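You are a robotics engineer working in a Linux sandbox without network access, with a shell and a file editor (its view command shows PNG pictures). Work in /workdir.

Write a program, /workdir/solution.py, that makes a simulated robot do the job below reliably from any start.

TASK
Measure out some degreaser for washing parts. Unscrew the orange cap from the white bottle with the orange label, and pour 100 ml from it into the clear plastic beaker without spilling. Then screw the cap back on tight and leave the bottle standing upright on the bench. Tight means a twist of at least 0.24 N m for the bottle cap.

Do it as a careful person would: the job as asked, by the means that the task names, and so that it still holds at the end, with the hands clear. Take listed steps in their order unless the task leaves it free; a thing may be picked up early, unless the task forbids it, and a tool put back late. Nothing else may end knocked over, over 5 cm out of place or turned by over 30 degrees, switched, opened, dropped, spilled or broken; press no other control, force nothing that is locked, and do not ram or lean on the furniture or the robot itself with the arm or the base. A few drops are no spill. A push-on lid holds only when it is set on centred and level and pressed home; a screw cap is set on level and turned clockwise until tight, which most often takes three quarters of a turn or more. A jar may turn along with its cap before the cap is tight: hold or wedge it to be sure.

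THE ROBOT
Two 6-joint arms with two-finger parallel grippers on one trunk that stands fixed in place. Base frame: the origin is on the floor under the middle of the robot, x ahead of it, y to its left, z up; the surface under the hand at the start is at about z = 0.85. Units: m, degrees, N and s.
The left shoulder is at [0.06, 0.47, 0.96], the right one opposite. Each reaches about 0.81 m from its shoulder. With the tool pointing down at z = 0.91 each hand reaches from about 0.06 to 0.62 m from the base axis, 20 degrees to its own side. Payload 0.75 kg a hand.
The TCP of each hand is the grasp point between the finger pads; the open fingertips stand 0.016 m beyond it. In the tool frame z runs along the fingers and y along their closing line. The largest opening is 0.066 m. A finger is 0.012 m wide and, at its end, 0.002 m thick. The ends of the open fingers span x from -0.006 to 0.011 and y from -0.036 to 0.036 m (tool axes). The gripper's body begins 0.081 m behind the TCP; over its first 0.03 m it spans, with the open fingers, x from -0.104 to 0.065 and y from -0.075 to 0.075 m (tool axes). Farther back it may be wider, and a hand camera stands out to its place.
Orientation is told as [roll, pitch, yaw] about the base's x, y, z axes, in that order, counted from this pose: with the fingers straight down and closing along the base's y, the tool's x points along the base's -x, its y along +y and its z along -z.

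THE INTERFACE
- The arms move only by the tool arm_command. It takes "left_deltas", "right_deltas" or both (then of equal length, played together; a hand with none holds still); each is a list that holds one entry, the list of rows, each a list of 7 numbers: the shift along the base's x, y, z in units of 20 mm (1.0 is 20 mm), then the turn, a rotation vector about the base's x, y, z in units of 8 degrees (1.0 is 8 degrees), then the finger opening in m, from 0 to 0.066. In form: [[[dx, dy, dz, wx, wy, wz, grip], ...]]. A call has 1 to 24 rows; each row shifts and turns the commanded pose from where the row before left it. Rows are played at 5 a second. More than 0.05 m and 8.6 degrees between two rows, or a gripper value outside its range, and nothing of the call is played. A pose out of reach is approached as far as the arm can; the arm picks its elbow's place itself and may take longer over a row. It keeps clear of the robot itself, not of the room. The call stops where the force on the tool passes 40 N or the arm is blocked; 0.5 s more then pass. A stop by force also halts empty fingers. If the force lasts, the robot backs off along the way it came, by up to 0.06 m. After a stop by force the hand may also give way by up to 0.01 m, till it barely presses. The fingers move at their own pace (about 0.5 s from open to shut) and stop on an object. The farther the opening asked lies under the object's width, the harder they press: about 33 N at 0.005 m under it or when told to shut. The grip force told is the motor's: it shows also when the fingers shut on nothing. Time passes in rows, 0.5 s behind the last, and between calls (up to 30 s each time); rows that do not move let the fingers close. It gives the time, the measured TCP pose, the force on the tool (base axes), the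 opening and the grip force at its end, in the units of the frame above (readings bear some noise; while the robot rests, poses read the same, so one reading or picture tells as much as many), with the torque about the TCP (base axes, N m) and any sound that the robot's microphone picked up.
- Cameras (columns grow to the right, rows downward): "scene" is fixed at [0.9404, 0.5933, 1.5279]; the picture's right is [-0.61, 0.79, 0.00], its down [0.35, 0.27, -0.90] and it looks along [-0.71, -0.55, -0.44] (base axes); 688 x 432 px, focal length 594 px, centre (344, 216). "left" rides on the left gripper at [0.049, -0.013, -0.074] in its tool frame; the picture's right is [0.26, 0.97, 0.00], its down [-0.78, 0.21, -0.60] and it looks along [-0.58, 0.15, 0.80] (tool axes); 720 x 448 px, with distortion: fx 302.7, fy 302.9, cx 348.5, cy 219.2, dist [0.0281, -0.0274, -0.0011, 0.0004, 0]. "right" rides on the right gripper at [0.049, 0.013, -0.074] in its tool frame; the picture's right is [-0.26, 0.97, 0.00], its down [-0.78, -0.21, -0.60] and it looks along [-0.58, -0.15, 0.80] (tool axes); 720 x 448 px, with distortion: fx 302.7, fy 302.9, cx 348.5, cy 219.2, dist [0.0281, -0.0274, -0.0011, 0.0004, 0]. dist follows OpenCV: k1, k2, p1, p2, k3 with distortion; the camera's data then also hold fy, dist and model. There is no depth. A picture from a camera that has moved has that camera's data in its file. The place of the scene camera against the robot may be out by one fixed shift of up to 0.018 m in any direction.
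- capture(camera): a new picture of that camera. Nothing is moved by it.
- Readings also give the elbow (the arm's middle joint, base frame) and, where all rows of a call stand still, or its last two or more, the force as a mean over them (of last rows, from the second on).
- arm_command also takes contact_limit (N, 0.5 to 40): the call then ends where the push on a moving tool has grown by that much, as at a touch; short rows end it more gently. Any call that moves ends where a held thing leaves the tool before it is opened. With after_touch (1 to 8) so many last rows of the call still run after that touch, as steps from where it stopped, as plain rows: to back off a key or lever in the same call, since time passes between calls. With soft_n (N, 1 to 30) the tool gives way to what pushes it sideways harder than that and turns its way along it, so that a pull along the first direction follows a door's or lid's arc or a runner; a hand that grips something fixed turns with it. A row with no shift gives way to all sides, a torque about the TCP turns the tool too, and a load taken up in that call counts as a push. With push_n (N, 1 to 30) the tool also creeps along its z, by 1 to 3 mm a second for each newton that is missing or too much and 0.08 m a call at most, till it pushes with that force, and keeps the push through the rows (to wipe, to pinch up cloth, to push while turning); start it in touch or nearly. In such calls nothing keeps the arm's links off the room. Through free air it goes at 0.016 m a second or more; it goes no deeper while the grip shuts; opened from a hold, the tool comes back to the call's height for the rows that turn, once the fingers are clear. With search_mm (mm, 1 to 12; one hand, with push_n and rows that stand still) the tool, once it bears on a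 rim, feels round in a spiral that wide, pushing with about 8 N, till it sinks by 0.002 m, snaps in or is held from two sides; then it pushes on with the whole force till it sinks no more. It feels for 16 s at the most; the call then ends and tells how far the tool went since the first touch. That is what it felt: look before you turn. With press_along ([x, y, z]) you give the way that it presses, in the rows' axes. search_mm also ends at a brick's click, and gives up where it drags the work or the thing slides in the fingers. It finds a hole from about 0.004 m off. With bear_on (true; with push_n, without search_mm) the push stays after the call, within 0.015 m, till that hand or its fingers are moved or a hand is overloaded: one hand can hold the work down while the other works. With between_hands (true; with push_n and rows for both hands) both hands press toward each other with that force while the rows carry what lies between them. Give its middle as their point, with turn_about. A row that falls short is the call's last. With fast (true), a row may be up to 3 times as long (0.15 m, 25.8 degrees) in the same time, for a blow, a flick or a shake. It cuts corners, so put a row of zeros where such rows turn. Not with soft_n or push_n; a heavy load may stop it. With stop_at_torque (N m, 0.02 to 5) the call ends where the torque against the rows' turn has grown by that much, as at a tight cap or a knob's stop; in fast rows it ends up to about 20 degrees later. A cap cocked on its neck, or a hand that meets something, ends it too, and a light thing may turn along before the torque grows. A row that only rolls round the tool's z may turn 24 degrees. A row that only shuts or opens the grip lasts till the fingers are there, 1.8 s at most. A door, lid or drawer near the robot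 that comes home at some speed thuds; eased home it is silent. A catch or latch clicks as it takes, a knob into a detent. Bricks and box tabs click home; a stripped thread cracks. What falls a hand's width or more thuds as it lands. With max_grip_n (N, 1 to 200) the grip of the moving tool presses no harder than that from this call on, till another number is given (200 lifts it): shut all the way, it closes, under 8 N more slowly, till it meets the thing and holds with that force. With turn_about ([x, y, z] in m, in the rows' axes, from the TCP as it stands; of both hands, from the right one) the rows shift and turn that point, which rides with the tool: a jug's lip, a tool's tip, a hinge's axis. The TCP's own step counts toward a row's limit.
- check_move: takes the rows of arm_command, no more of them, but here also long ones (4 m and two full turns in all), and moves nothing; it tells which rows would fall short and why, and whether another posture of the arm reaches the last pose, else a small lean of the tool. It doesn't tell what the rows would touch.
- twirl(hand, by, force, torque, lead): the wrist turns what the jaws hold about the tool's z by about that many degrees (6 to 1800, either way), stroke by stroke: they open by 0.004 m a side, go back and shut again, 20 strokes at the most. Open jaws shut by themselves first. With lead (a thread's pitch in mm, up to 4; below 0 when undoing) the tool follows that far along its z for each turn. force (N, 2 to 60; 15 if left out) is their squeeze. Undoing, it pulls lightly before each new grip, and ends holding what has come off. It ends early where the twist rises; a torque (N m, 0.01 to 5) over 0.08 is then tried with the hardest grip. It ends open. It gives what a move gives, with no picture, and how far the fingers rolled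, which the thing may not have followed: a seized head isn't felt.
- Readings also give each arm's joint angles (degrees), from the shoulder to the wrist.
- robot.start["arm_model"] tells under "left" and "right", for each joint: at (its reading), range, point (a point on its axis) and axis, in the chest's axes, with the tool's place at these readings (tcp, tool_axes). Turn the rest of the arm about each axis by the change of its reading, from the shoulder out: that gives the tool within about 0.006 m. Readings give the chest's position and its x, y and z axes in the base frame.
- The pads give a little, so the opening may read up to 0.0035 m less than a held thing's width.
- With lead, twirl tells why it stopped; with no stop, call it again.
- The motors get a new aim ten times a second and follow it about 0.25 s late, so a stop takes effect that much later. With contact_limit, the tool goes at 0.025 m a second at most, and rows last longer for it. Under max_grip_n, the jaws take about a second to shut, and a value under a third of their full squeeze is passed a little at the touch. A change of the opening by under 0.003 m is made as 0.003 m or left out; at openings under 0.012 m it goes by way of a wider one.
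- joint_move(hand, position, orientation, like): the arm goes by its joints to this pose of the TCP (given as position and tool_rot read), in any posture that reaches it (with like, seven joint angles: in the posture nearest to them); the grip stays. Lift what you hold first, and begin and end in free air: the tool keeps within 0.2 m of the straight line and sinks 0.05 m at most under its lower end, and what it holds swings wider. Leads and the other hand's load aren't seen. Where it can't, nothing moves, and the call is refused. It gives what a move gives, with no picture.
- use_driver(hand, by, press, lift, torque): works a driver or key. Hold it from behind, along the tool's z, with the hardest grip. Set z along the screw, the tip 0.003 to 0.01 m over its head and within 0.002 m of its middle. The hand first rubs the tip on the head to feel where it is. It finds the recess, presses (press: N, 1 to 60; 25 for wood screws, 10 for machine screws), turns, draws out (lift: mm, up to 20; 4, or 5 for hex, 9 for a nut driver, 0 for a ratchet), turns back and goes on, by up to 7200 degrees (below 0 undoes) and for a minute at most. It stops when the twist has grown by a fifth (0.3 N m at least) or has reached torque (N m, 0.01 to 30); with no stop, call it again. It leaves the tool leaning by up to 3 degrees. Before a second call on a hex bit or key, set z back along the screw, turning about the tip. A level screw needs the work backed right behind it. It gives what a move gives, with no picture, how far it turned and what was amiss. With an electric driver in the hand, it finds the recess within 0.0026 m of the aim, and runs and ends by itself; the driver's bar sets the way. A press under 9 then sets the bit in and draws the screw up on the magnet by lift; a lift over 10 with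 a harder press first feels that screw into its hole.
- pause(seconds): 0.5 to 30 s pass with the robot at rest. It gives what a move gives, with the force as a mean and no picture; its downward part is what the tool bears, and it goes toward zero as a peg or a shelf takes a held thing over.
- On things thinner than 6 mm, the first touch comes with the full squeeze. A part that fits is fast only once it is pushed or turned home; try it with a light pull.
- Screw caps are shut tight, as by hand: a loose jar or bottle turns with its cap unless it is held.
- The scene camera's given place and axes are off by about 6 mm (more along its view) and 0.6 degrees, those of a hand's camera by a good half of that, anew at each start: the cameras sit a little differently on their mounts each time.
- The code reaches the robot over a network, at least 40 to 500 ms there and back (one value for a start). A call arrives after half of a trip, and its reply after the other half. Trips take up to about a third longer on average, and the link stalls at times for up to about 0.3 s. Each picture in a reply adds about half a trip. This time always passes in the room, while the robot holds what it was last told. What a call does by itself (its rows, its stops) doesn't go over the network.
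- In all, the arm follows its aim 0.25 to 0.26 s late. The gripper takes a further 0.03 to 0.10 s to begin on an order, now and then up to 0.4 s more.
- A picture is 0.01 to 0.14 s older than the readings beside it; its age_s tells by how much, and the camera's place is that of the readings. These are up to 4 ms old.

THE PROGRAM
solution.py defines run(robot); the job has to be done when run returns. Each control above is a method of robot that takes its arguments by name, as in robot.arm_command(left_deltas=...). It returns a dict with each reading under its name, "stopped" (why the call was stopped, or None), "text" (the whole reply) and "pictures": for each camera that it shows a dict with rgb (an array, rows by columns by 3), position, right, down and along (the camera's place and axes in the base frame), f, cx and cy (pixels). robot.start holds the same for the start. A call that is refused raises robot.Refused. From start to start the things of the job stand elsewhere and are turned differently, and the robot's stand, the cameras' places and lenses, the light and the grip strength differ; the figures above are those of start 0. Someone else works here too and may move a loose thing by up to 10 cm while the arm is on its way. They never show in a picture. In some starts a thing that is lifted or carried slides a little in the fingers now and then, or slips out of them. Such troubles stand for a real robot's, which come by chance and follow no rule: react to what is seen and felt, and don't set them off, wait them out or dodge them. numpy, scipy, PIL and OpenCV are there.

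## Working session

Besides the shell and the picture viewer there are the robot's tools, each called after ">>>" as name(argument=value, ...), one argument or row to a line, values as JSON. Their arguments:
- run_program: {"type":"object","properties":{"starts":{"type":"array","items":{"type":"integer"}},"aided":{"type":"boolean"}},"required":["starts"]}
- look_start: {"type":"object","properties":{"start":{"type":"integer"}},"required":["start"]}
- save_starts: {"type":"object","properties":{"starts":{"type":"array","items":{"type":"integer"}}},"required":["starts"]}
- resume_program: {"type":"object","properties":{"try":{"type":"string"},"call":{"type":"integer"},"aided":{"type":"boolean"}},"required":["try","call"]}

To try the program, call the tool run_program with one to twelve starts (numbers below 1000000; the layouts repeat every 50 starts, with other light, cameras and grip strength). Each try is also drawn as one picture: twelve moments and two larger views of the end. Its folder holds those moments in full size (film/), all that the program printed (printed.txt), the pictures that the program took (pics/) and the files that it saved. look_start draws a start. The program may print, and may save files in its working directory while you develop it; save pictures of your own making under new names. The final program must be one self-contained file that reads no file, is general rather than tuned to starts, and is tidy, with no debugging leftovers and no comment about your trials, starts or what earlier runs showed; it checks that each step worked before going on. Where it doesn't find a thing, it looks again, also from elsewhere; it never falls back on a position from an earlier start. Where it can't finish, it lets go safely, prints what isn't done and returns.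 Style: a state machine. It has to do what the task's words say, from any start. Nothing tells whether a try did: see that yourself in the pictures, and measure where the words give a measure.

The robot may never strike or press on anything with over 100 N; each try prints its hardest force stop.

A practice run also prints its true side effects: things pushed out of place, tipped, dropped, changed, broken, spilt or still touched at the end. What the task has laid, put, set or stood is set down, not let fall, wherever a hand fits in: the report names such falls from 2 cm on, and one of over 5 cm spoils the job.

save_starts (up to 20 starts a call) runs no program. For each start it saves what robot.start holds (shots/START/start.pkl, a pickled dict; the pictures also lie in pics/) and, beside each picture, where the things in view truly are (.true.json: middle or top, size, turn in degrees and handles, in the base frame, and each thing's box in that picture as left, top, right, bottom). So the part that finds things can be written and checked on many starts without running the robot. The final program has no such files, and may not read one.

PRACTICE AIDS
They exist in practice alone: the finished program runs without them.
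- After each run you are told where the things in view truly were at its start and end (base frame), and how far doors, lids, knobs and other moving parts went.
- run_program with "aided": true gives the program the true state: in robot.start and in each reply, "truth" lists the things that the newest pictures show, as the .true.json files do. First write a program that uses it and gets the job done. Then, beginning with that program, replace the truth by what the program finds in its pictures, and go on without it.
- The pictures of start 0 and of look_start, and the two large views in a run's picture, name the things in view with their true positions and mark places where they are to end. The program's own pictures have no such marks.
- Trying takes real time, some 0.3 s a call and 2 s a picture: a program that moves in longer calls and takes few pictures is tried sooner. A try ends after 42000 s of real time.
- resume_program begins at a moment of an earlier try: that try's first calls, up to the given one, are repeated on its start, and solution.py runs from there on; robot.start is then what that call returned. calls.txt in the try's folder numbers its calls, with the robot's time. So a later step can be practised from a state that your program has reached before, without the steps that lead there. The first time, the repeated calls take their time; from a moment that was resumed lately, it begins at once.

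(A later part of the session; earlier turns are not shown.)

```bash
cd /workdir; sed -n 312,455p src/g_job.py
```

```text
            seen, (sure,) = refind(view, guess, loose_cap, CAP_MIDDLE, 0.01, 1.0)
            if sure < 0.55:
                raise Setback("the left hand does not see the cap")
        self.mouth = seen
        return seen

    def centre(self):
        """Brings the open left hand over the cap."""
        place = np.r_[(self.bottle.p + (self.to_room if self.to_left is None else self.to_left))[:2], BENCH]
        azimuth = bearing(place - SHOULDER["left"])
        self.left.swing_to(Pose(place + (CAP_TOP + 0.075) * UP - 0.02 * heading(azimuth), pointing(azimuth, 82)))
        seen = self.sight_cap(Pose(place))
        known, self.to_left = self.to_left is not None, seen.at(CAP_TOP) - CAP_TOP * UP - self.bottle.p
        if not known and room("left", self.in_line(seen, CAP_TOP + 0.04)) < 12:
            self.stood = False
            return self.bring
        self.left.go(self.in_line(seen, CAP_TOP + 0.04), 0.015, 0.004)
        return self.unscrew if self.to_pour else self.retake

    def take_cap(self, wrist):
        """Shuts the left hand on the cap, along the bottle's axis and with the wrist at some angle."""
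        left, self.cap = self.left, None
        if left.opening != OPEN:
            left.grip(OPEN)
        left.roll(left.wrist - wrist)
        seen = self.sight_cap(self.mouth)
        if left.pose.p[2] > seen.at(CAP_TOP + 0.025)[2]:
            left.go(self.in_line(seen, CAP_TOP + 0.022), 0.01, 0.002)
            seen = self.sight_cap(seen)
        for _ in range(4):
            goal = self.in_line(seen, CAP_TOP + CAP_GRIP)
            if norm(goal.p - left.pose.p) < 0.0015 and angle(goal.axis, left.pose.axis) < 0.8:
                break
            left.go(goal, 0.006, 0.0008, 6)
            seen = self.sight_cap(seen)
        cap = left.pose.inverse @ seen
        left.grip(0.0)
        if not left.holds(CAP_WIDTHS):
            raise Setback("the left hand missed the cap")
        self.cap = cap

    def pull_cap(self):
        """Lifts the cap gently. Where it holds on to the bottle, the hand goes back down."""
        left = self.left
        start, bottle_height = left.pose, self.right.pose.p[2]
        for _ in range(8):
            left.nudge(-0.008 * start.axis, pace=0.004)
            if self.right.pose.p[2] > bottle_height + 0.004 or not left.holds(CAP_WIDTHS):
                break
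            if left.pose.p[2] > start.p[2] + 0.02:
                self.opened, self.mouth = True, start @ self.cap
                self.sight_mouth(0.008)
                left.go(left.pose.shifted(0.04 * UP), 0.015, 0.015)
                return True
        if left.holds(CAP_WIDTHS):
            left.go(start, 0.005, 0.002)
        return False

    def unscrew(self):
        """Turns the cap as far as the wrist goes. If it doesn't come off then, it gets another turn."""
        self.take_cap(-WRIST_END)
        self.left.roll(-2 * WRIST_END, -0.0025, 15)
        if not self.pull_cap():
            return self.unscrew
        return self.carry if self.to_pour else self.offer

    def past_cap(self, settle=0.5):
        """A picture of the left camera, with the cap in the fingers masked out. Notes where the cap has shifted."""
        view = self.left.look(settle)
        if not self.left.holds(CAP_WIDTHS):
            raise Setback("the cap is not in the left hand")
        fingers, view.hidden = view.hidden, np.zeros_like(view.hidden)
        cap, (sure,) = refind(view, view.tool @ self.cap, loose_cap, CAP_MIDDLE, 0.003, 1.0)
        if sure > 0.5:
            self.cap = self.cap.shifted(view.tool.inverse.place(cap.at(CAP_MIDDLE)) - self.cap.at(CAP_MIDDLE))
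        if sure < 0.7:
            other, (surer,) = refind(view, view.tool @ self.cap, loose_cap, CAP_MIDDLE, 0.012, 20)
            if surer > max(sure + 0.05, 0.65):
                cap, self.cap = other, view.tool.inverse @ other
        view.hidden = fingers
        view.hide(cap.place(surface(CAP)), 2)
        return view

    def sight_mouth(self, slide):
        view = self.past_cap()
        for reach in (slide, slide + 0.025):
            seen, (ring, white, *_) = refind(view, self.mouth, open_bottle, MOUTH, reach, 4)
            if ring > 0.5 and white > 0.4:
                self.mouth = seen
                return
        raise Setback("the left hand does not see the open bottle")

    # ------------------------------------------------------------ pouring

    def over_beaker(self, tilt, rise=0.0):
        return tipped(spout(self.rim, self.way, tilt) + rise * UP, self.way, tilt, self.held)

    def carry(self):
        """Takes the open bottle upright to a place over the beaker."""
        self.left.swing_to(PARK)
        self.look_round()
        self.rim = np.array([*self.beaker_at[:2], self.bottle.p[2] + RIM])
        self.way = pour_way(self.rim, self.held, self.edge)
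        self.lift()
        start, goal = self.right.pose, self.over_beaker(0, 0.035)
        self.haul(Pose([*(start.p - 0.015 * unit(start.p - SHOULDER["right"]))[:2], goal.p[2]], start.R), 0.01)
        self.need_hold()
        self.haul(goal, 0.015)
        return self.take_aim

    def sight_beaker(self, view, still):
        """Finds the beaker anew. If it is farther off than 'still' it has been moved, and the rim's place follows."""
        seen = track_beaker(view, self.beaker)
        if seen is None:
            raise Setback("the left hand does not see the beaker")
        shift, self.beaker = (seen.at(RIM) - self.beaker.at(RIM)) * [1, 1, 0], seen
        if norm(shift) > still:
            self.rim, self.beaker_at, self.dry = self.rim + shift, self.beaker_at + shift, 0.0
        return norm(shift) > still

    def sight_spout(self, view, *slides):
        """Measures the rim's place from the bottle's mouth, if the picture shows it."""
        read, level = self.right.pose @ self.held, swing(UP, self.beaker.axis)
        guess = read.turned(level, self.rim).shifted(self.beaker.at(RIM) - self.rim)
        for slide in slides if view.shows(view.project(guess.at(MOUTH)), 15) else ():
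            seen, (ring, white, *_) = refind(view, guess, open_bottle, MOUTH, slide)
            if ring > 0.7 and white > 0.5:
                self.rim = read.at(MOUTH) - level.T @ (seen.at(MOUTH) - self.beaker.at(RIM))
                return True
        return False

    def take_aim(self):
        """Tilts the bottle short of pouring and sets it over the beaker, as one picture shows both."""
        self.beaker = Pose([*(self.beaker_at + self.to_room)[:2], BENCH])
        self.left.swing_to(lookout(self.beaker.at(0.075), 0.37, 36))
        if self.sight_beaker(self.past_cap(), 0.045):
            return self.follow_beaker
        for tilt in (20, 40, SAFE_TILT):
            self.tilt = tilt
            self.right.go(self.over_beaker(tilt, 0.025), 0.012, 0.008, 2)
        self.need_hold()
        sightings, still = 0, 0.015
        for elevation in (30, 42, 26, 36):
            view = self.past_cap()
```

```bash
cd /workdir; cat dev/hook.py dev/which.py dev/e12.py dev/res.sh dev/mk.sh; cat dev/util.py dev/vis.py dev/mont.py; ls runs | tail -14
```

```text
# ======== dev hook
import pickle, time, builtins
_log=open('log.txt','w')
def say(*a): builtins.print(*a,file=_log,flush=True)
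def print(*a): say('PRINT',*a); builtins.print(JOB.rig.n,*a)
np.set_printoptions(precision=4, suppress=True, linewidth=220)
TRUTH={}; PICS=[0]; HEARD=set()
_call=Rig.call
def call(self,name,**a):
    try: r=_call(self,name,**a)
    except Setback as e: say('  !! refused',e); raise
    self.n=getattr(self,'n',0)+1
    if name=='capture': PICS[0]+=1
    if 'truth' in r: TRUTH.update({t['name']:t for t in r['truth']})
    if r.get('stopped') or 'out of reach' in r['text']: say(f'  [{self.n}] !!',name,[l for l in r['text'].split('\n') if 'stop' in l or 'reach' in l])
    for l in r['text'].split('\n'):
        if any(w in l for w in('sound','heard','microph')): say(f'  [{self.n}] ~~',l)
    return r
Rig.call=call
def tr():
    return ' '.join(f"{n[-3:]}={TRUTH[n]['centre']}/{TRUTH[n]['tilt']}/{TRUTH[n]['yaw']:.0f}" for n in ('degreaser bottle','bottle cap','wash beaker') if n in TRUTH)
def st(arm): return f"{arm.side} p={arm.pose.p} aim-p={np.round((arm.aim.p-arm.pose.p)*1000)} w={arm.width} q={arm.read('joint angles')}"
def log(job,*a): say(f"[{getattr(job.rig,'n',0)} t={job.rig.readings['time_s']}]",*a)
def lit(v):
    if isinstance(v,Pose): return f'Pose({v.p.tolist()},{v.R.tolist()})'
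    if isinstance(v,np.ndarray): return f'np.array({np.round(v.astype(float),3).tolist() if v.size>100 else v.tolist()})'.replace('nan','np.nan')
    if isinstance(v,(np.floating,np.bool_,np.integer)): return repr(v.item())
    if isinstance(v,(list,tuple)): return '['+','.join(map(lit,v))+']'
    if isinstance(v,Counter): return f'Counter({dict(v)})'
    if isinstance(v,dict): return '{'+','.join(f'{k!r}:{lit(x)}' for k,x in v.items())+'}'
    return repr(v) if isinstance(v,(int,float,str,bool)) else 'None'
def save(job,tag):
    d={'job':{k:v for k,v in vars(job).items() if k not in('rig','left','right')},'n':job.rig.n,'tag':tag}
    for a in(job.left,job.right): d[a.side]={k:v for k,v in vars(a).items() if k!='rig'}
    d['readings']={k:v for k,v in job.rig.readings.items() if k.startswith(('left_','right_','time_s'))}
    open(f'state_{job.rig.n}.txt','w').write(lit(d))
    say(f'== {job.rig.n} t={job.rig.readings["time_s"]} {tag}')
def wrap(name,after=None,state=False):
    f=getattr(Job,name)
    def g(self,*a,**k):
        if state: save(self,name)
        try: r=f(self,*a,**k)
        except Setback as e:
            if state: log(self,'SETBACK',e,st(self.left),st(self.right),tr())
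            raise
        if after and after(self,r): log(self,name,after(self,r))
        return r
    g.__name__=name; setattr(Job,name,g)
RESUME=None
def job_for(robot):
    global JOB
    if RESUME: robot.start={**RESUME['readings'],**robot.start}
    j=JOB=Job(robot); j.rig.n=0
    if 'truth' in robot.start: TRUTH.update({t['name']:t for t in robot.start['truth']})
    if RESUME:
        vars(j).update(RESUME['job']); vars(j.left).update(RESUME['left']); vars(j.right).update(RESUME['right']); j.rig.n=RESUME['n']
        first=getattr(j,RESUME['tag']); real=j.survey
        def survey(): del j.survey; return first
        j.survey=survey
    return j
for _n in 'survey approach fetch straddle grasp regrip bring centre unscrew carry take_aim follow_beaker pour resume top_up put_back offer seat retake tighten let_go take_stock give_up'.split(): wrap(_n,None,True)
wrap('survey',lambda j,r:f'{j.bottle.p} {j.beaker_at} {tr()}')
wrap('hover',lambda j,r:f'err={r*1000:.1f} cap={j.bottle.at(CAP_MIDDLE)} ax={j.bottle.axis[:2]} {tr()}')
wrap('look_round',lambda j,r:f'{j.beaker_at} to_room={j.to_room} bench={j.bench:.4f} edge={j.edge:.3f} gap={j.bottle.p[0]-j.edge:.3f} {tr()}')
wrap('note_standing',lambda j,r:f'held={j.held.p[0]*1000:.1f} b={j.bottle.p} {st(j.right)} {tr()}')
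wrap('haul',lambda j,r:st(j.right))
wrap('sight_spout',lambda j,r:f'{r} sup={np.round(SUP[-1],2)} pic={PICS[0]}' if not r or j.tilt<60 else '')
wrap('sight_cap',lambda j,r:f'in tool {j.left.pose.inverse.place(r.at(CAP_TOP))*1000} {(j.left.pose.R.T@r.axis)[:2]} cam={j.left.camera_known:.2f} sup={np.round(SUP[-1],2)} {st(j.left)}')
wrap('take_cap',lambda j,r:f'{st(j.left)} gf={j.left.read("grip_force")} {tr()}')
wrap('sight_mouth',lambda j,r:f'cap {j.cap.at(CAP_TOP)*1000} {j.cap.axis[:2]} mouth in cap {(j.left.pose@j.cap).inverse.place(j.mouth.at(MOUTH))*1000} {((j.left.pose@j.cap).R.T@j.mouth.axis)[:2]} {tr()}')
wrap('gauge',lambda j,r:f'tilt {j.tilt:.1f}/{angle((j.right.pose@j.held).axis,UP):.1f} V={r:.1f} sup={np.round(SUP[-1],2)} cap={np.round(j.cap.at(CAP_TOP)*1000,1)} edge={EDGE[-1]:.4f} off={np.round(1000*(j.right.pose.p-j.over_beaker(j.tilt).p))} rim={j.rim} w={j.right.width}')
wrap('lift',lambda j,r:st(j.right))
wrap('hook',lambda j,r:f'gap={j.cap_gap()*1000:.1f} {st(j.left)}')
wrap('pull_cap',lambda j,r:f'{r} {st(j.left)}')
wrap('tighten',lambda j,r:f'turned={j.turned:.0f} idle={j.idle:.2f} {np.round(TW[-20:],2)} w={j.left.width} {tr()}')
wrap('take_aim',lambda j,r:f'way={j.way:.0f} rim={j.rim} dry={np.round(np.nanmedian(j.dry,1)[::14],2) if np.ndim(j.dry) else 0} {tr()}')
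RATIO=[0];EDGE=[0];TW=[]
SUP=[0]
_rf=refind
def refind(*a,**k):
    r=_rf(*a,**k); SUP.append(r[1]); return r
_vo=volume_of
def volume_of(tint):
    v=_vo(tint); t=tint[:,np.isfinite(tint).all(0)]
    EDGE.append((-gaussian_filter1d(np.median(t,1),4,order=1,mode="nearest")*(LEVELS>POOL_FLOOR+.003)).max())
    np.save(f'tint_{JOB.rig.n}.npy',tint.astype(np.float16)); return v
_roll=Arm.roll
def roll(self,d,*a,**k):
    r=_roll(self,d,*a,**k)
    if self.side=='left' and d==1.5: TW.append(self.twist)
    return r
Arm.roll=roll
_land=Arm.land
def land(self):
    a=st(self); _land(self); say('   land from',a[:60],'to',st(self)[:60])
Arm.land=land
def run(robot): job_for(robot).run()

PLACES={0: [0.462, -0.044], 1: [0.439, 0.112], 2: [0.408, 0.056], 3: [0.497, 0.041], 4: [0.351, 0.096], 5: [0.38, 0.169], 6: [0.463, 0.0], 7: [0.476, 0.086], 8: [0.487, -0.032], 9: [0.425, 0.138], 10: [0.469, 0.051], 11: [0.469, 0.12], 12: [0.367, 0.067], 13: [0.549, 0.072], 14: [0.461, 0.126], 15: [0.458, 0.063], 16: [0.405, 0.064], 17: [0.396, 0.041], 18: [0.398, -0.019], 19: [0.384, 0.208], 20: [0.495, 0.096], 21: [0.39, 0.014], 22: [0.526, 0.085], 23: [0.416, 0.073], 24: [0.415, 0.135], 25: [0.456, 0.132], 26: [0.442, 0.093], 27: [0.441, 0.167], 28: [0.495, 0.157], 29: [0.436, 0.18]}
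def which(): return min(PLACES,key=lambda s:norm(np.subtract(PLACES[s],TRUTH['degreaser bottle']['centre'][:2])))
def dump(j):
    R=j.right; rim=j.rim.copy(); straight=bearing(rim-SHOULDER['right'])
    def g(az,h,pitch=55): return Pose(rim+(h-RIM)*UP+.042*heading(az-90),pointing(az,pitch))
    az=max(straight+np.arange(-60,61,5),key=lambda a:min(room('right',g(a,h,p)) for h,p in((.08,55),(.16,55),(.25,0))))
    def jm(p): j.rig.call('joint_move',hand='right',position=p.p.tolist(),orientation=told(p.R)); R.aim=p
    R.go(R.pose.shifted(.08*UP),.02,.02); jm(g(az,.20)); R.go(g(az,.125),.01,.004); R.look(); j.rig.scene()
    R.go(g(az,.074),.005,.003,3); R.grip(0); j.rig.scene(); log(j,'dump grip',st(R),tr())
    R.rise(.12); jm(g(az,.27,0)); d=175 if R.wrist>0 else -175
    R.roll(d,rate=8); j.rig.call('pause',seconds=2); R.grip(OPEN); j.rig.call('pause',seconds=20); j.rig.scene(); log(j,'dumped',st(R),tr())
def run(robot):
    global DOSE
    j=job_for(robot); s=which(); say('start',s)
    if s in(0,1,4,6,7,9,14,15): DOSE=95.
    if s in(13,):
        cw=j.choose_way
        def once(): cw(); del j.choose_way; return False
        j.choose_way=once
    j.run()
    if DOSE<100 and j.dosed:
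        try: dump(j)
        except Setback as e: builtins.print('dump failed',e)
#!/bin/bash
# res.sh RUN_startS n extra
cd /workdir; (echo -n "RESUME="; cat runs/$1/state_$2.txt; echo) > /tmp/res.py; cat src/*.py dev/hook.py /tmp/res.py "${@:3}" > solution.py; python -c "import ast;ast.parse(open('solution.py').read())"
#!/bin/bash
cat /workdir/src/*.py "$@" > /workdir/solution.py
import json,glob,pickle,numpy as np,cv2
from PIL import Image
def load(f):
    c=json.load(open(f[:-4]+'.json'))
    c={k:(np.array(v) if isinstance(v,list) else v) for k,v in c.items()}
    c['rgb']=np.array(Image.open(f).convert('RGB')); return c
def truth(s): return {t['name']:t for c in('scene','left','right') for t in json.load(open(f'shots/{s}/pics/000_{c}.true.json'))['things']}
def sheet(ims,cols,out='dev/v.png'):
    h=max(i.shape[0] for i in ims); w=max(i.shape[1] for i in ims)
    M=np.zeros((h*((len(ims)+cols-1)//cols),w*cols,3),np.uint8)
    for k,i in enumerate(ims): M[(k//cols)*h:(k//cols)*h+i.shape[0],(k%cols)*w:(k%cols)*w+i.shape[1]]=i if i.ndim==3 else i[...,None]
    Image.fromarray(M).save(out)
COL=[(0,0,0),(230,25,75),(60,180,75),(0,130,200),(245,130,48),(145,30,180),(70,200,200),(240,50,230),(128,128,0),(128,0,0),(0,0,128),(128,128,128)]
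def plot(curves,w=780,h=420,xstep=5,title=''):
    im=np.full((h,w,3),255,np.uint8); xs=np.concatenate([c[0] for c in curves]); ys=np.concatenate([c[1] for c in curves])
    x0,x1,y0,y1=xs.min(),xs.max(),np.nanmin(ys),np.nanmax(ys)+1e-9
    X=lambda x:(np.asarray(x)-x0)/(x1-x0)*(w-50)+45; Y=lambda y:h-20-(np.asarray(y)-y0)/(y1-y0)*(h-30)
    for x in np.arange(np.ceil(x0/xstep)*xstep,x1,xstep): cv2.line(im,(int(X(x)),0),(int(X(x)),h-18),(220,)*3); cv2.putText(im,f'{x:g}',(int(X(x))-8,h-5),0,.4,(0,0,0))
    st=10**np.floor(np.log10((y1-y0)/2.5))
    if (y1-y0)/st>12: st*=2
    for y in np.arange(np.ceil(y0/st)*st,y1,st): cv2.line(im,(45,int(Y(y))),(w,int(Y(y))),(220,)*3); cv2.putText(im,f'{y:.3g}',(0,int(Y(y))+4),0,.4,(0,0,0))
    for k,c in enumerate(curves):
        cv2.polylines(im,[np.round(np.c_[X(c[0]),Y(np.nan_to_num(c[1]))]*16).astype(np.int32)],False,COL[k%12],1,cv2.LINE_AA,4)
        if len(c)>2: cv2.putText(im,str(c[2]),(w-60,14+14*k),0,.45,COL[k%12])
    cv2.putText(im,title,(60,14),0,.5,(0,0,0)); return im
for _f in sorted(__import__('glob').glob('/workdir/src/[a-d]_*.py')): exec(open(_f).read())
exec(open('/workdir/dev/util.py').read())
np.set_printoptions(precision=4, suppress=True, linewidth=200)
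def draw(view,pose,contours,box=None,size=500,pad=12):
    uv=np.vstack([view.project(pose.place(c[0])) for c in contours if len(c[0])])
    if box is None:
        lo,hi=uv.min(0)-pad,uv.max(0)+pad; c=(lo+hi)/2; r=(hi-lo).max()/2
    else: c,r=np.array(box[:2]),box[2]
    k=size/(2*r); A=np.array([[k,0,-k*(c[0]-r)],[0,k,-k*(c[1]-r)]])
    im=cv2.warpAffine(view.rgb.astype(np.uint8),A,(size,size),flags=cv2.INTER_CUBIC)
    for p in uv: cv2.circle(im,tuple(int(round(x*16)) for x in A@[*p,1]),20,(0,255,0),-1,cv2.LINE_AA,4)
    return im
R0=np.diag([-1.,1,-1])
MOUNT={h:Pose([.0486,s*.0133,-.074],np.array([[-s*.256,.9667,0],[-.7762,-s*.2055,-.596],[-.5763,-s*.1526,.803]]).T) for h,s in (('left',-1),('right',1))}
def vw(f,w=.066):
    c=load(f); h=f[:-4].split('_')[-1]
    if h=='scene': return View(c)
    return View(c,Pose(c['position'],np.array([c['right'],c['down'],c['along']]).T)@MOUNT[h].inverse,w)
import sys,glob
from PIL import Image, ImageDraw
# mont.py out cols scale files...
out,cols,sc=sys.argv[1],int(sys.argv[2]),float(sys.argv[3]); fs=sys.argv[4:]
w,h=int(720*sc),int(448*sc)
M=Image.new('RGB',(w*cols,h*((len(fs)+cols-1)//cols)))
for i,f in enumerate(fs):
    im=Image.open(f).convert('RGB'); im=im.resize((int(im.width*sc),int(im.height*sc)),Image.LANCZOS)
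    ImageDraw.Draw(im).text((4,4),'/'.join(f.split('/')[-3::2]),fill=(0,255,0))
    M.paste(im,((i%cols)*w,(i//cols)*h))
M.save(out)
041_start5
041_start8
042_start0
042_start1
042_start13
042_start14
042_start15
042_start2
042_start22
042_start4
042_start5
042_start6
042_start7
042_start9
```

```bash
cd /workdir; cat src/b_view.py src/c_find.py src/d_level.py
```

```text
# ---------------------------------------------------------------- pictures

def blur(image, sigma):
    return cv2.GaussianBlur(image, (0, 0), sigma)


def sample(image, uv):
    """Values of an image at pixel places of any shape; places outside take the edge's."""
    flat = np.nan_to_num(uv.reshape(-1, 2)).astype(np.float32)
    rows = -(-len(flat) // 1024)
    grid = np.resize(flat, (rows, 1024, 2))
    values = cv2.remap(image, grid, None, cv2.INTER_LINEAR, borderMode=cv2.BORDER_REPLICATE)
    return values.reshape(-1, *image.shape[2:])[:len(flat)].reshape(uv.shape[:-1] + image.shape[2:])


class View:
    """A picture with its camera. Pixels where 'hidden' is set tell nothing."""

    def __init__(self, picture, tool=None, width=0.0):
        self.rgb = picture["rgb"][..., :3].astype(np.float32)
        self.eye = np.array(picture["position"], float)
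        self.axes = np.array([picture[k] for k in ("right", "down", "along")], float)
        self.focal = np.array([picture["f"], picture.get("fy", picture["f"])], float)
        self.centre = np.array([picture["cx"], picture["cy"]], float) - 0.5
        self.dist = np.array(picture.get("dist", np.zeros(5)), float)
        self.hidden = np.zeros(self.rgb.shape[:2], np.float32)
        self.tool, self.on_hand = tool, tool is not None
        self.doubt = 0.06 if self.on_hand else 0.01
        if self.on_hand:
            for side in (1, -1):
                self.hide(tool.place(finger(side, width)), 7)

    def pinhole(self, points):
        c = (np.asarray(points) - self.eye) @ self.axes.T
        return c[..., :2] / np.maximum(c[..., 2:], 1e-3)

    def project(self, points):
        xy = self.pinhole(points)
        x, y = np.moveaxis(xy / np.maximum(np.linalg.norm(xy, axis=-1, keepdims=True) / 4, 1), -1, 0)
        k1, k2, p1, p2, k3 = self.dist
        r = np.minimum(x * x + y * y, 2.2)
        gain = 1 + r * (k1 + r * (k2 + r * k3))
        bent = np.stack([x * gain + 2 * p1 * x * y + p2 * (r + 2 * x * x),
                         y * gain + p1 * (r + 2 * y * y) + 2 * p2 * x * y], -1)
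        return bent * self.focal + self.centre

    def rays(self, uv):
        flat = (np.reshape(uv, (-1, 1, 2)) - self.centre) / self.focal
        xy = cv2.undistortPoints(flat, np.eye(3), self.dist)[:, 0]
        rays = np.c_[xy, np.ones(len(xy))] @ self.axes
        return rays / np.linalg.norm(rays, axis=1, keepdims=True)

    def shows(self, uv, margin=2):
        rows, columns = self.hidden.shape
        inside = ((uv >= margin) & (uv <= np.array([columns, rows]) - 1 - margin)).all(-1)
        return inside & (sample(self.hidden, uv) < 0.5)

    def hide(self, points, margin=3):
        """Marks the convex outline of these points as hidden."""
        hull = cv2.convexHull(np.round(self.project(points)).astype(np.int32))
        cv2.fillConvexPoly(self.hidden, hull, 1.0)
        cv2.polylines(self.hidden, [hull], True, 1.0, 2 * margin)

    @cached_property
    def smooth(self):
        return blur(self.rgb, 0.7)

    @cached_property
    def redness(self):
        """High on the cap, ring and label; nil or less on the bench, on white and on black."""
        red, green, blue = np.moveaxis(self.smooth, 2, 0)
        return red - green - 0.9 * np.maximum(green - blue, 0)

    @cached_property
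    def orange(self):
        return self.redness / (self.smooth[..., 0] + 50)

    @cached_property
    def bright(self):
        return self.smooth.max(2)

    @cached_property
    def pale(self):
        """The log of the weakest colour: high on white things, low on the bench."""
        return np.log(self.smooth.min(2) + 20)

    @cached_property
    def tones(self):
        return np.dstack([np.log(self.smooth + 30), 2.5 * self.orange])


# ---------------------------------------------------------------- fitting outlines
# A contour is (points in the thing's frame, their outward normals in the picture, cue).
# A cue tells how much the picture looks like that contour along the normals.

def across(image, uv, normal, steps, width=1):
    tangent = normal[:, ::-1] * [1, -1]
    line = uv[:, None] + steps[None, :, None] * normal[:, None]
    return np.mean([sample(image, line + k * tangent[:, None]) for k in range(-width, width + 1)], 0)


def orange_edge(view, uv, normal, steps):
    light = sample(view.smooth, uv - 2 * normal)[:, :1] + 50
    return (across(view.redness, uv, normal, steps - 1.2) - across(view.redness, uv, normal, steps + 1.2)) / (0.1 * light)


def any_edge(view, uv, normal, steps):
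    step = across(view.tones, uv, normal, steps - 1.2, 3) - across(view.tones, uv, normal, steps + 1.2, 3)
    return np.linalg.norm(step, axis=-1) / 0.25


def dark_inside(view, uv, normal, steps):
    return (across(view.bright, uv, normal, steps + 1, 2) - across(view.bright, uv, normal, steps - 1, 2)) / 40


def dim_inside(view, uv, normal, steps):
    red = view.tones[..., 0].copy()
    return (across(red, uv, normal, steps + 1.2, 4) - across(red, uv, normal, steps - 1.2, 4)) / 0.13


def white_line(view, uv, normal, steps):
    sides = np.maximum(across(view.pale, uv, normal, steps - 3, 2), across(view.pale, uv, normal, steps + 3, 2))
    return (across(view.pale, uv, normal, steps, 2) - sides) / 0.3


@cache
def surface(profile):
    heights, radii = np.array(profile).T
    levels = np.union1d(heights, np.arange(heights[0], heights[-1], 0.012))
    return np.vstack([circle(level, np.interp(level, heights, radii), 72) for level in levels])


def silhouette(view, pose, profile):
    """The corners of a convex part's outline, in order, in the thing's frame."""
    local = surface(profile)
    xy = view.pinhole(pose.place(local))
    near = np.linalg.norm(xy, axis=1) < 2
    if near.sum() < 3:
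        return local[:3]
    return local[near][cv2.convexHull((xy[near] * 1000).astype(np.float32), returnPoints=False)[:, 0]]


def outline(view, pose, profile, cue, count=64, behind=()):
    """The outline of a convex part, less what falls within the parts that 'behind' lists."""
    corners = silhouette(view, pose, profile)
    corners = np.vstack([corners, corners[0]])
    run = np.r_[0, np.cumsum(np.linalg.norm(np.diff(view.project(pose.place(corners)), axis=0), axis=1))] + 1e-9
    places = np.linspace(0, run[-1], count, endpoint=False)

    def along(where):
        return np.column_stack([np.interp(where % run[-1], run, corners[:, k]) for k in range(3)])

    points = along(places)
    tangent = view.project(pose.place(along(places + 1.5))) - view.project(pose.place(along(places - 1.5)))
    return trimmed(view, pose, (points, normals(view.project(pose.place(points)), tangent), cue), behind)


def hoop(view, pose, height, radius, cue, count=64, behind=()):
    """A circle round the thing's axis."""
    points = circle(height, radius, count)
    uv = view.project(pose.place(points))
    return trimmed(view, pose, (points, normals(uv, np.roll(uv, 1, 0) - np.roll(uv, -1, 0)), cue), behind)


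def normals(uv, tangent, inside=None):
    normal = tangent[:, ::-1] * [1, -1] / np.maximum(np.linalg.norm(tangent, axis=1, keepdims=True), 1e-9)
    return normal * np.sign(((uv - (uv.mean(0) if inside is None else inside)) * normal).sum())


def trimmed(view, pose, contour, profiles):
    points, normal, cue = contour
    uv = view.project(pose.place(points))
    keep = view.shows(uv)
    for profile in profiles:
        hull = view.project(pose.place(silhouette(view, pose, profile))).astype(np.float32)
        keep &= np.array([cv2.pointPolygonTest(hull, (float(u), float(v)), True) < -1.5 for u, v in uv])
    return points[keep], normal[keep], cue


def trace(view, pose, contours, reach):
    """For each contour point: where its cue peaks within reach pixels, and how surely."""
    steps = np.arange(-reach, reach + 0.01, 0.5)
    rows = []
    for points, normal, cue in contours:
        if len(points):
            uv = view.project(pose.place(points))
            response = cue(view, uv, normal, steps)
            best = np.clip((response * (1 - 0.3 * (steps / reach) ** 2)).argmax(1), 1, len(steps) - 2)
            before, peak, after = (response[np.arange(len(uv)), best + k] for k in (-1, 0, 1))
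            offset = steps[best] + 0.5 * np.clip((after - before) / np.maximum(4 * peak - 2 * before - 2 * after, 1e-6), -1, 1)
            rows.append(np.c_[points, normal, uv + offset[:, None] * normal, offset, np.clip(peak, 0, 1)])
    rows = np.vstack(rows) if rows else np.zeros((0, 9))
    return rows[:, :3], rows[:, 3:5], rows[:, 5:7], rows[:, 7], rows[:, 8]


def support(view, pose, contours):
    """The share of the contours that the picture bears out."""
    *_, offset, sure = trace(view, pose, contours, 3)
    return float(np.mean((abs(offset) < 1.5) * sure)) if len(sure) >= 12 else 0.0


def fit(view, pose, contours_of, pivot, reaches, slack=0.05, rise=0.05, lean=0.0, prior=None):
    """Moves a thing's pose till its contours lie on the picture's.

    slack, rise and lean tell how far the point at height 'pivot' may be off the prior's
    sideways and upward, and its axis off the prior's direction.
    """
    prior = pose if prior is None else prior
    for reach in reaches:
        points, normal, target, _, sure = trace(view, pose, contours_of(pose), reach)
        if len(points) < 8:
            break
        scale = max(0.6, reach / 4)

        def moved(x, start=pose):
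            tilt = start.R @ [x[3], x[4], 0] if lean else np.zeros(3)
            return start.turned(turn(tilt), start.at(pivot)).shifted(x[:3] / 1000)

        def misfit(x):
            trial = moved(x)
            miss = ((view.project(trial.place(points)) - target) * normal).sum(1) / scale
            drift = (trial.at(pivot) - prior.at(pivot)) / [slack, slack, rise]
            tilt = np.degrees(trial.axis - prior.axis) / lean if lean else x[3:]
            return np.r_[0.6 * sure * np.sign(miss) * np.sqrt(np.log1p(miss ** 2)), drift, tilt]

        pose = moved(least_squares(misfit, np.zeros(5), diff_step=None, max_nfev=12).x)
    return pose


def best_of(view, contours, trials, count=1):
    """The trial poses at which the picture bears the contours out best, give or take two pixels."""
    places, axes = np.array([t.p for t in trials]), np.array([t.R for t in trials])
    score = np.zeros(len(trials))
    for points, normal, cue in contours:
        if len(points):
            uv = view.project(np.einsum("nij,mj->nmi", axes, points) + places[:, None]).reshape(-1, 2)
            response = cue(view, uv, np.tile(normal, (len(trials), 1)), np.array([-1.5, 0, 1.5])).max(1)
            score += (np.clip(response, 0, 1) * view.shows(uv)).reshape(len(trials), -1).mean(1)
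    return [trials[k] for k in np.argsort(-score)[:count]]


def leaned(pose, pivot, most, step):
    """The pose, leaned every way about the point at height 'pivot'."""
    steps = np.arange(-most, most + 0.01, step)
    return [pose.turned(turn(pose.R @ [a, b, 0]), pose.at(pivot))
            for a in steps for b in steps if math.hypot(a, b) <= most + step / 2]


def slid(view, pose, pivot, most):
    """The pose, shifted every way across the line of sight, in steps of a few pixels."""
    sight = pose.at(pivot) - view.eye
    side = unit(np.cross(sight, view.axes[1]))
    down = unit(np.cross(sight, side))
    steps = np.arange(-most, most + 1e-6, max(2.5 * norm(sight) / view.focal[0], most / 20))
    return [pose.shifted(a * side + b * down) for a in steps for b in steps]


# ---------------------------------------------------------------- finding the things

def body(view, pose, top):
    points, normal, cue = outline(view, pose, BODY, any_edge, 140, [top])
    keep = points[:, 2] < BODY[-1][0] - 0.002
    return points[keep], normal[keep], cue


def from_below(view, pose):
    return (view.eye - pose.at(BODY[-1][0])) @ pose.axis < 0


def closed_bottle(view, pose):
    top = RING[:1] + CAP
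    return [outline(view, pose, top, orange_edge, 56, [BODY] if from_below(view, pose) else []),
            body(view, pose, top)]


def open_bottle(view, pose):
    if from_below(view, pose):
        return [outline(view, pose, RING, orange_edge, 48, [BODY]), body(view, pose, RING + NECK[1:])]
    return [outline(view, pose, RING, orange_edge, 48, [NECK]), body(view, pose, RING + NECK[1:]),
            hoop(view, pose, MOUTH, BORE, dark_inside, 32)]


def loose_cap(view, pose):
    return [outline(view, pose, CAP, orange_edge, 72)]


def beaker(view, pose):
    return [hoop(view, pose, RIM, RIM_RADIUS, white_line, 72), outline(view, pose, BEAKER, dim_inside, 128, [BEAKER_TOP])]


def orange_spots(view):
    """Places of what could be the cap, judged by colour and size."""
    spots = []
    for level in (0.085, 0.13, 0.18):
        mask = cv2.morphologyEx((view.orange > level).astype(np.uint8), cv2.MORPH_OPEN, np.ones((3, 3)))
        for edge in cv2.findContours(mask, cv2.RETR_EXTERNAL, cv2.CHAIN_APPROX_NONE)[0]:
            if cv2.contourArea(edge) > 60:
                rays = view.rays(edge[:, 0].astype(float))
                middle = unit(rays.max(0) + rays.min(0))
                spot = view.eye + middle * 0.0195 / np.linalg.norm(np.cross(rays, middle), axis=1).max()
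                if all(norm(spot - other) > 0.06 * norm(spot - view.eye) for other in spots):
                    spots.append(spot)
    return spots


def whiteness(view, pose):
    """The share of the bottle's shoulder, on the camera's side, that looks white."""
    points = pose.place(np.vstack([circle(0.140, 0.028, 24), circle(0.148, 0.024, 24)]))
    outward = points - pose.at(0.144)
    uv = view.project(points[outward @ (view.eye - pose.at(0.144)) > 0])
    colours = sample(view.smooth, uv[view.shows(uv)]) if view.shows(uv).sum() > 5 else np.zeros((1, 3))
    return float(np.mean((colours.min(1) > 0.62 * colours.max(1)) & (colours.max(1) > 60)))


def find_bottle(view):
    """The pose of the capped bottle standing in view, or None."""
    best, found = 0.0, None
    for spot in orange_spots(view):
        distance, rise = norm(spot - view.eye), BENCH + CAP_MIDDLE - spot[2]
        if abs(rise) > 0.03 + 0.15 * distance:
            continue
        if not view.on_hand:
            spot = spot + (spot - view.eye) * rise / (spot - view.eye)[2]
        if not in_work_area(spot):
            continue
        prior, rise = Pose([spot[0], spot[1], BENCH]), view.doubt * (distance + 0.25)
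        pose = fit(view, Pose(spot - CAP_MIDDLE * UP), lambda p: closed_bottle(view, p)[:1], CAP_MIDDLE,
                   (7, 4, 2), 0.3, rise, prior=prior)
        if support(view, pose, closed_bottle(view, pose)[:1]) < 0.3:
            continue
        if view.on_hand:
            pose = best_of(view, closed_bottle(view, pose)[1:], leaned(pose, CAP_MIDDLE, 12, 1.5))[0]
        pose = fit(view, pose, lambda p: closed_bottle(view, p), CAP_MIDDLE,
                   (6, 4, 3, 2) if view.on_hand else (4, 3, 2), 0.3, rise, 8 if view.on_hand else 0.5, prior)
        contours = closed_bottle(view, pose)
        cap, white = (support(view, pose, [c]) for c in contours)
        merit = cap + white + whiteness(view, pose)
        if len(contours[0][0]) >= 28 and cap > 0.65 and white > 0.4 and merit > max(best, 2.15):
            best, found = merit, pose
    return found


def in_work_area(point):
    return 0.18 < point[0] < 0.72 and -0.45 < point[1] < 0.40


def find_beaker(view, near=None):
    """The pose of the beaker, by its white rim; None if it isn't in view."""
    ridges = np.clip((blur(view.pale, 0.8) - blur(view.pale, 2.5)) / 0.15, -0.5, 1) * (1 - view.hidden)
    ridges = blur(ridges, 0.8)
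    spans = ((0.2, 0.7), (-0.42, 0.25)) if near is None else [(c - 0.13, c + 0.13) for c in near[:2]]
    heights = np.arange(-0.03, 0.031, 0.01) if view.on_hand else [0.0]
    grid = np.stack(np.meshgrid(*(np.arange(a, b, 0.003) for a, b in spans), BENCH + np.array(heights)), -1).reshape(-1, 3)
    grid = grid[view.shows(view.project(grid + RIM * UP), 0)]
    if not len(grid):
        return None
    score = 0
    for point in circle(RIM, RIM_RADIUS, 28):
        score = score + sample(ridges, view.project(grid + point))
    best, found = 0.0, None
    for _ in range(5):
        pose = prior = Pose(grid[score.argmax()])
        score[np.linalg.norm(grid - pose.p, axis=1) < 0.02] = -np.inf
        rise = view.doubt * norm(pose.p - view.eye)
        pose = fit(view, pose, lambda p: beaker(view, p)[:1], RIM, (5, 3, 2), 0.05, rise, 4 if view.on_hand else 0.5, prior)
        rim = beaker(view, pose)[:1]
        inner, outer = ([hoop(view, pose, RIM, RIM_RADIUS * k, white_line, 72)] for k in (0.8, 1.2))
        merit = support(view, pose, rim) - 0.5 * (support(view, pose, inner) + support(view, pose, outer))
        if len(rim[0][0]) >= 30 and merit > best:
            best, found = merit, pose
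    return found if best > (0.6 if view.on_hand else 0.4) else None


def refind(view, guess, contours_of, pivot, slide=0.012, lean=6.0):
    """The pose of a thing that is known to lie about at 'guess', and the support of each contour."""
    pose = best_of(view, contours_of(view, guess), slid(view, guess, pivot, slide))[0]
    pose = fit(view, pose, lambda p: contours_of(view, p), pivot, (6, 4), slide, slide, lean, guess)
    pose = best_of(view, contours_of(view, pose), leaned(pose, pivot, lean, 1.0))[0]
    pose = fit(view, pose, lambda p: contours_of(view, p), pivot, (4, 3, 2, 2), slide, slide, lean, guess)
    return pose, [support(view, pose, [contour]) for contour in contours_of(view, pose)]


def track_bottle(view, guess):
    """The capped bottle, looked for first where it is thought to be and then all over the picture."""
    if view.shows(view.project(guess.at(CAP_MIDDLE))):
        pose, (cap, white) = refind(view, guess, closed_bottle, CAP_MIDDLE, 0.015)
        if cap > 0.8 and white > 0.6:
            return pose
    return find_bottle(view)


def track_open_bottle(view, guess):
    for slide in (0.012, 0.04):
        pose, (ring, white, *_) = refind(view, guess, open_bottle, MOUTH, slide)
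        if ring > 0.5 and white > 0.5:
            return pose
    return None


def track_beaker(view, guess):
    """The beaker, looked for first where it is thought to be and then round about."""
    for search in (lambda: guess, lambda: find_beaker(view, guess.p), lambda: find_beaker(view)):
        start = search()
        if start:
            pose, (rim, wall) = refind(view, start, beaker, RIM, 0.008)
            if rim > 0.6 and wall > 0.4:
                return pose
    return None


def grounded(view, pose, pivot, height):
    """The pose, slid along the line of sight till its foot is at some height."""
    sight = pose.at(pivot) - view.eye
    return pose.shifted(sight * (height - pose.p[2]) / sight[2])


def edge_gap(view, foot):
    """How far a bottle stands from the bench's front edge, where the warm cork ends; None if that isn't in view."""
    gaps, sides = np.arange(0.0, 0.40, 0.002), np.arange(-0.3, 0.3, 0.004)[:, None]
    warmth = np.log((view.smooth[..., 0] + 30) / (view.smooth[..., 2] + 30))
    best, found = 0.15, None
    for skew in np.arange(-0.12, 0.121, 0.02):
        flat = np.stack(np.broadcast_arrays(skew * sides - gaps, sides, 0.0), -1)
        uv = view.project(Pose(foot.p, swing(UP, foot.axis)).place(flat))
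        values, shown = sample(warmth, uv), view.shows(uv)
        counted = shown[:, :-6] & shown[:, 6:]
        step = ((values[:, :-6] - values[:, 6:]) * counted).sum(0) / np.maximum(counted.sum(0), 60)
        step = gaussian_filter1d(step, 1.5)
        if step.max() > best:
            best, found = step.max(), float(gaps[step.argmax() + 3])
    behind, _, above = (view.eye - foot.p) * [-1, 1, 1]
    return found and found - BENCH_FACE * max(behind - found, 0) / above


def finger_edges(view, tool):
    """The edges of the open fingers' ends, as the hand's own camera sees them."""
    contours = []
    for side in (1, -1):
        outer, inner = np.array([[0.0055, side * 0.0352, 0.0224], [-0.0055, side * 0.0352, 0.0224]])
        lines = (outer + np.outer(np.linspace(0.002, 0.030, 24), [0.221, side * 0.374, -1]),
                 outer + np.outer(np.linspace(0.15, 0.85, 8), inner - outer),
                 inner + np.outer(np.linspace(0.003, 0.035, 24), [-0.196, 0, -1]))
        middle = view.project(tool.place([0, side * 0.042, -0.01]))
        for points in lines:
            uv = view.project(tool.place(points))
            contours.append((points, normals(uv, np.gradient(uv, axis=0), middle)))
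    return [(*map(np.vstack, zip(*contours)), dark_inside)]


def camera_error(view, tool):
    """How far a hand's camera sits from its given place (tool axes), and how well the picture bears that out."""
    steps = np.arange(-0.010, 0.0101, 0.001)
    trials = [tool.shifted(tool.R @ [x, y, z]) for x in steps for y in steps for z in (-0.005, 0, 0.005)]
    seen = best_of(view, finger_edges(view, tool), trials)[0]
    seen = fit(view, seen, lambda p: finger_edges(view, p), 0, (8, 5, 3, 2), 0.005, 0.005, prior=tool)
    return -tool.inverse.place(seen.p), support(view, seen, finger_edges(view, seen))


# ---------------------------------------------------------------- reading the level

LEVELS = np.arange(-0.004, 0.042, 0.00025)
POOL_RADIUS, POOL_FLOOR, ML_PER_METRE = 0.040, 0.001, 5100.0


def wall_tint(view, pose):
    """How blue the picture is along the beaker's far wall, a row for each of LEVELS; nan where it is hidden."""
    around = np.radians(bearing(pose.inverse.place(view.eye)) + np.arange(130, 231))
    points = np.stack(np.broadcast_arrays(POOL_RADIUS * np.cos(around), POOL_RADIUS * np.sin(around), LEVELS[:, None]), -1)
    uv = view.project(pose.place(points))
    colours = np.log(sample(view.smooth, uv) + 15)
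    return np.where(view.shows(uv), colours[..., 2] - colours[..., 0], np.nan)


def volume_of(tint):
    """The liquid is bluer than the bench behind it: its level lies where the tint falls. A shallow pool reads as nothing."""
    tint = tint[:, np.isfinite(tint).all(0)]
    if tint.shape[1] < 30:
        raise Setback("the level is not in view")
    fall = -gaussian_filter1d(np.median(tint, 1), 4, order=1, mode="nearest") * (LEVELS > POOL_FLOOR + 0.003)
    if fall.max() < 0.0055:
        return 0.0
    weight = np.maximum(fall - 0.6 * fall.max(), 0) * (abs(LEVELS - LEVELS[fall.argmax()]) < 0.003)
    return float(np.average(LEVELS, weights=weight) - POOL_FLOOR) * ML_PER_METRE
```

```bash
cd /workdir; sed -n 292,313p src/g_job.py; for s in 1 4; do echo "--- $s"; grep -n '!!\|PRINT\|^==\|~~' runs/042_start$s/log.txt | cut -c1-220; done
```

```text
            self.haul(low.shifted(0.025 * UP), 0.008)
        else:
            self.haul(low, 0.015)
        self.right.land()
        self.check_hold()
        self.note_standing()
        self.stood = True

    # ------------------------------------------------------------ taking the cap off

    def in_line(self, bottle, height):
        """The left tool's pose on the bottle's axis at some height, rolled as it is now."""
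        now = self.left.pose
        return Pose(bottle.at(height), swing(now.axis, -bottle.axis) @ now.R)

    def sight_cap(self, guess):
        """The capped bottle as the left camera sees it. A loose cap sits too high to fit with the bottle, and is taken alone."""
        view = self.left.look()
        seen = track_bottle(view, guess)
        if seen is None:
            seen, (sure,) = refind(view, guess, loose_cap, CAP_MIDDLE, 0.01, 1.0)
            if sure < 0.55:
--- 1
2:== 0 t=0.0 survey
4:== 2 t=2.0 approach
8:== 13 t=20.6 straddle
14:== 32 t=43.3 grasp
16:== 38 t=54.4 bring
22:== 57 t=81.0 bring
24:== 58 t=81.0 centre
26:== 62 t=90.0 unscrew
33:== 85 t=124.2 carry
38:== 98 t=145.0 take_aim
42:== 119 t=174.3 pour
65:== 157 t=214.9 top_up
72:== 179 t=270.1 put_back
73:== 188 t=287.3 bring
80:== 202 t=310.1 bring
82:== 203 t=310.1 offer
85:== 210 t=320.3 seat
88:== 223 t=340.0 tighten
89:  [227] !! arm_command ['stopped in row 15 (left hand): the torque grew by the amount asked; the commanded pose is now the measured one']
91:== 232 t=360.2 let_go
93:PRINT Done: about 93 ml poured, cap tight, bottle standing
94:  [258] !! arm_command ['stops so far: 1, the hardest at 44 N', 'stopped in row 1 (right hand): the force on the tool passed its limit at 44 N (the readings are from after the stop); the commanded pose is now the meas
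96:  [267] !! arm_command ['right hand out of reach, approached as far as the arm can: row 9 (row 9: joint 6 at its end (1 is at the shoulder); short by 0.003 m and 8.0 degrees)', 'stops so far: 1, the hardest at 44 N']
--- 4
2:== 0 t=0.0 survey
4:== 2 t=1.8 approach
8:== 12 t=16.4 straddle
13:== 23 t=27.2 grasp
15:== 26 t=32.9 bring
17:== 27 t=32.9 centre
19:== 31 t=41.0 unscrew
27:== 60 t=75.1 carry
32:== 70 t=90.3 take_aim
36:== 87 t=112.0 pour
70:== 149 t=157.9 top_up
76:== 167 t=197.9 put_back
77:== 175 t=213.3 bring
84:== 188 t=231.7 bring
86:== 189 t=231.7 offer
89:== 196 t=240.5 seat
92:== 213 t=261.0 tighten
93:  [231] !! arm_command ['stops so far: 1, the hardest at 40 N', 'stopped in row 3 (left hand): the force on the tool passed its limit at 40 N (the readings are from after the stop); the commanded pose is now the measu
96:== 232 t=289.1 retake
100:== 242 t=305.1 tighten
101:  [244] !! arm_command ['stops so far: 1, the hardest at 40 N', 'stopped in row 23 (left hand): the torque grew by the amount asked; the commanded pose is now the measured one']
103:== 250 t=322.8 let_go
105:PRINT Done: about 96 ml poured, cap tight, bottle standing
107:  [284] !! arm_command ['right hand out of reach, approached as far as the arm can: row 8 (row 8: joint 6 at its end (1 is at the shoulder); short by 0.0 m and 6.0 degrees)', 'stops so far: 1, the hardest at 40 N']
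108:  [286] ~~ heard: thud
```

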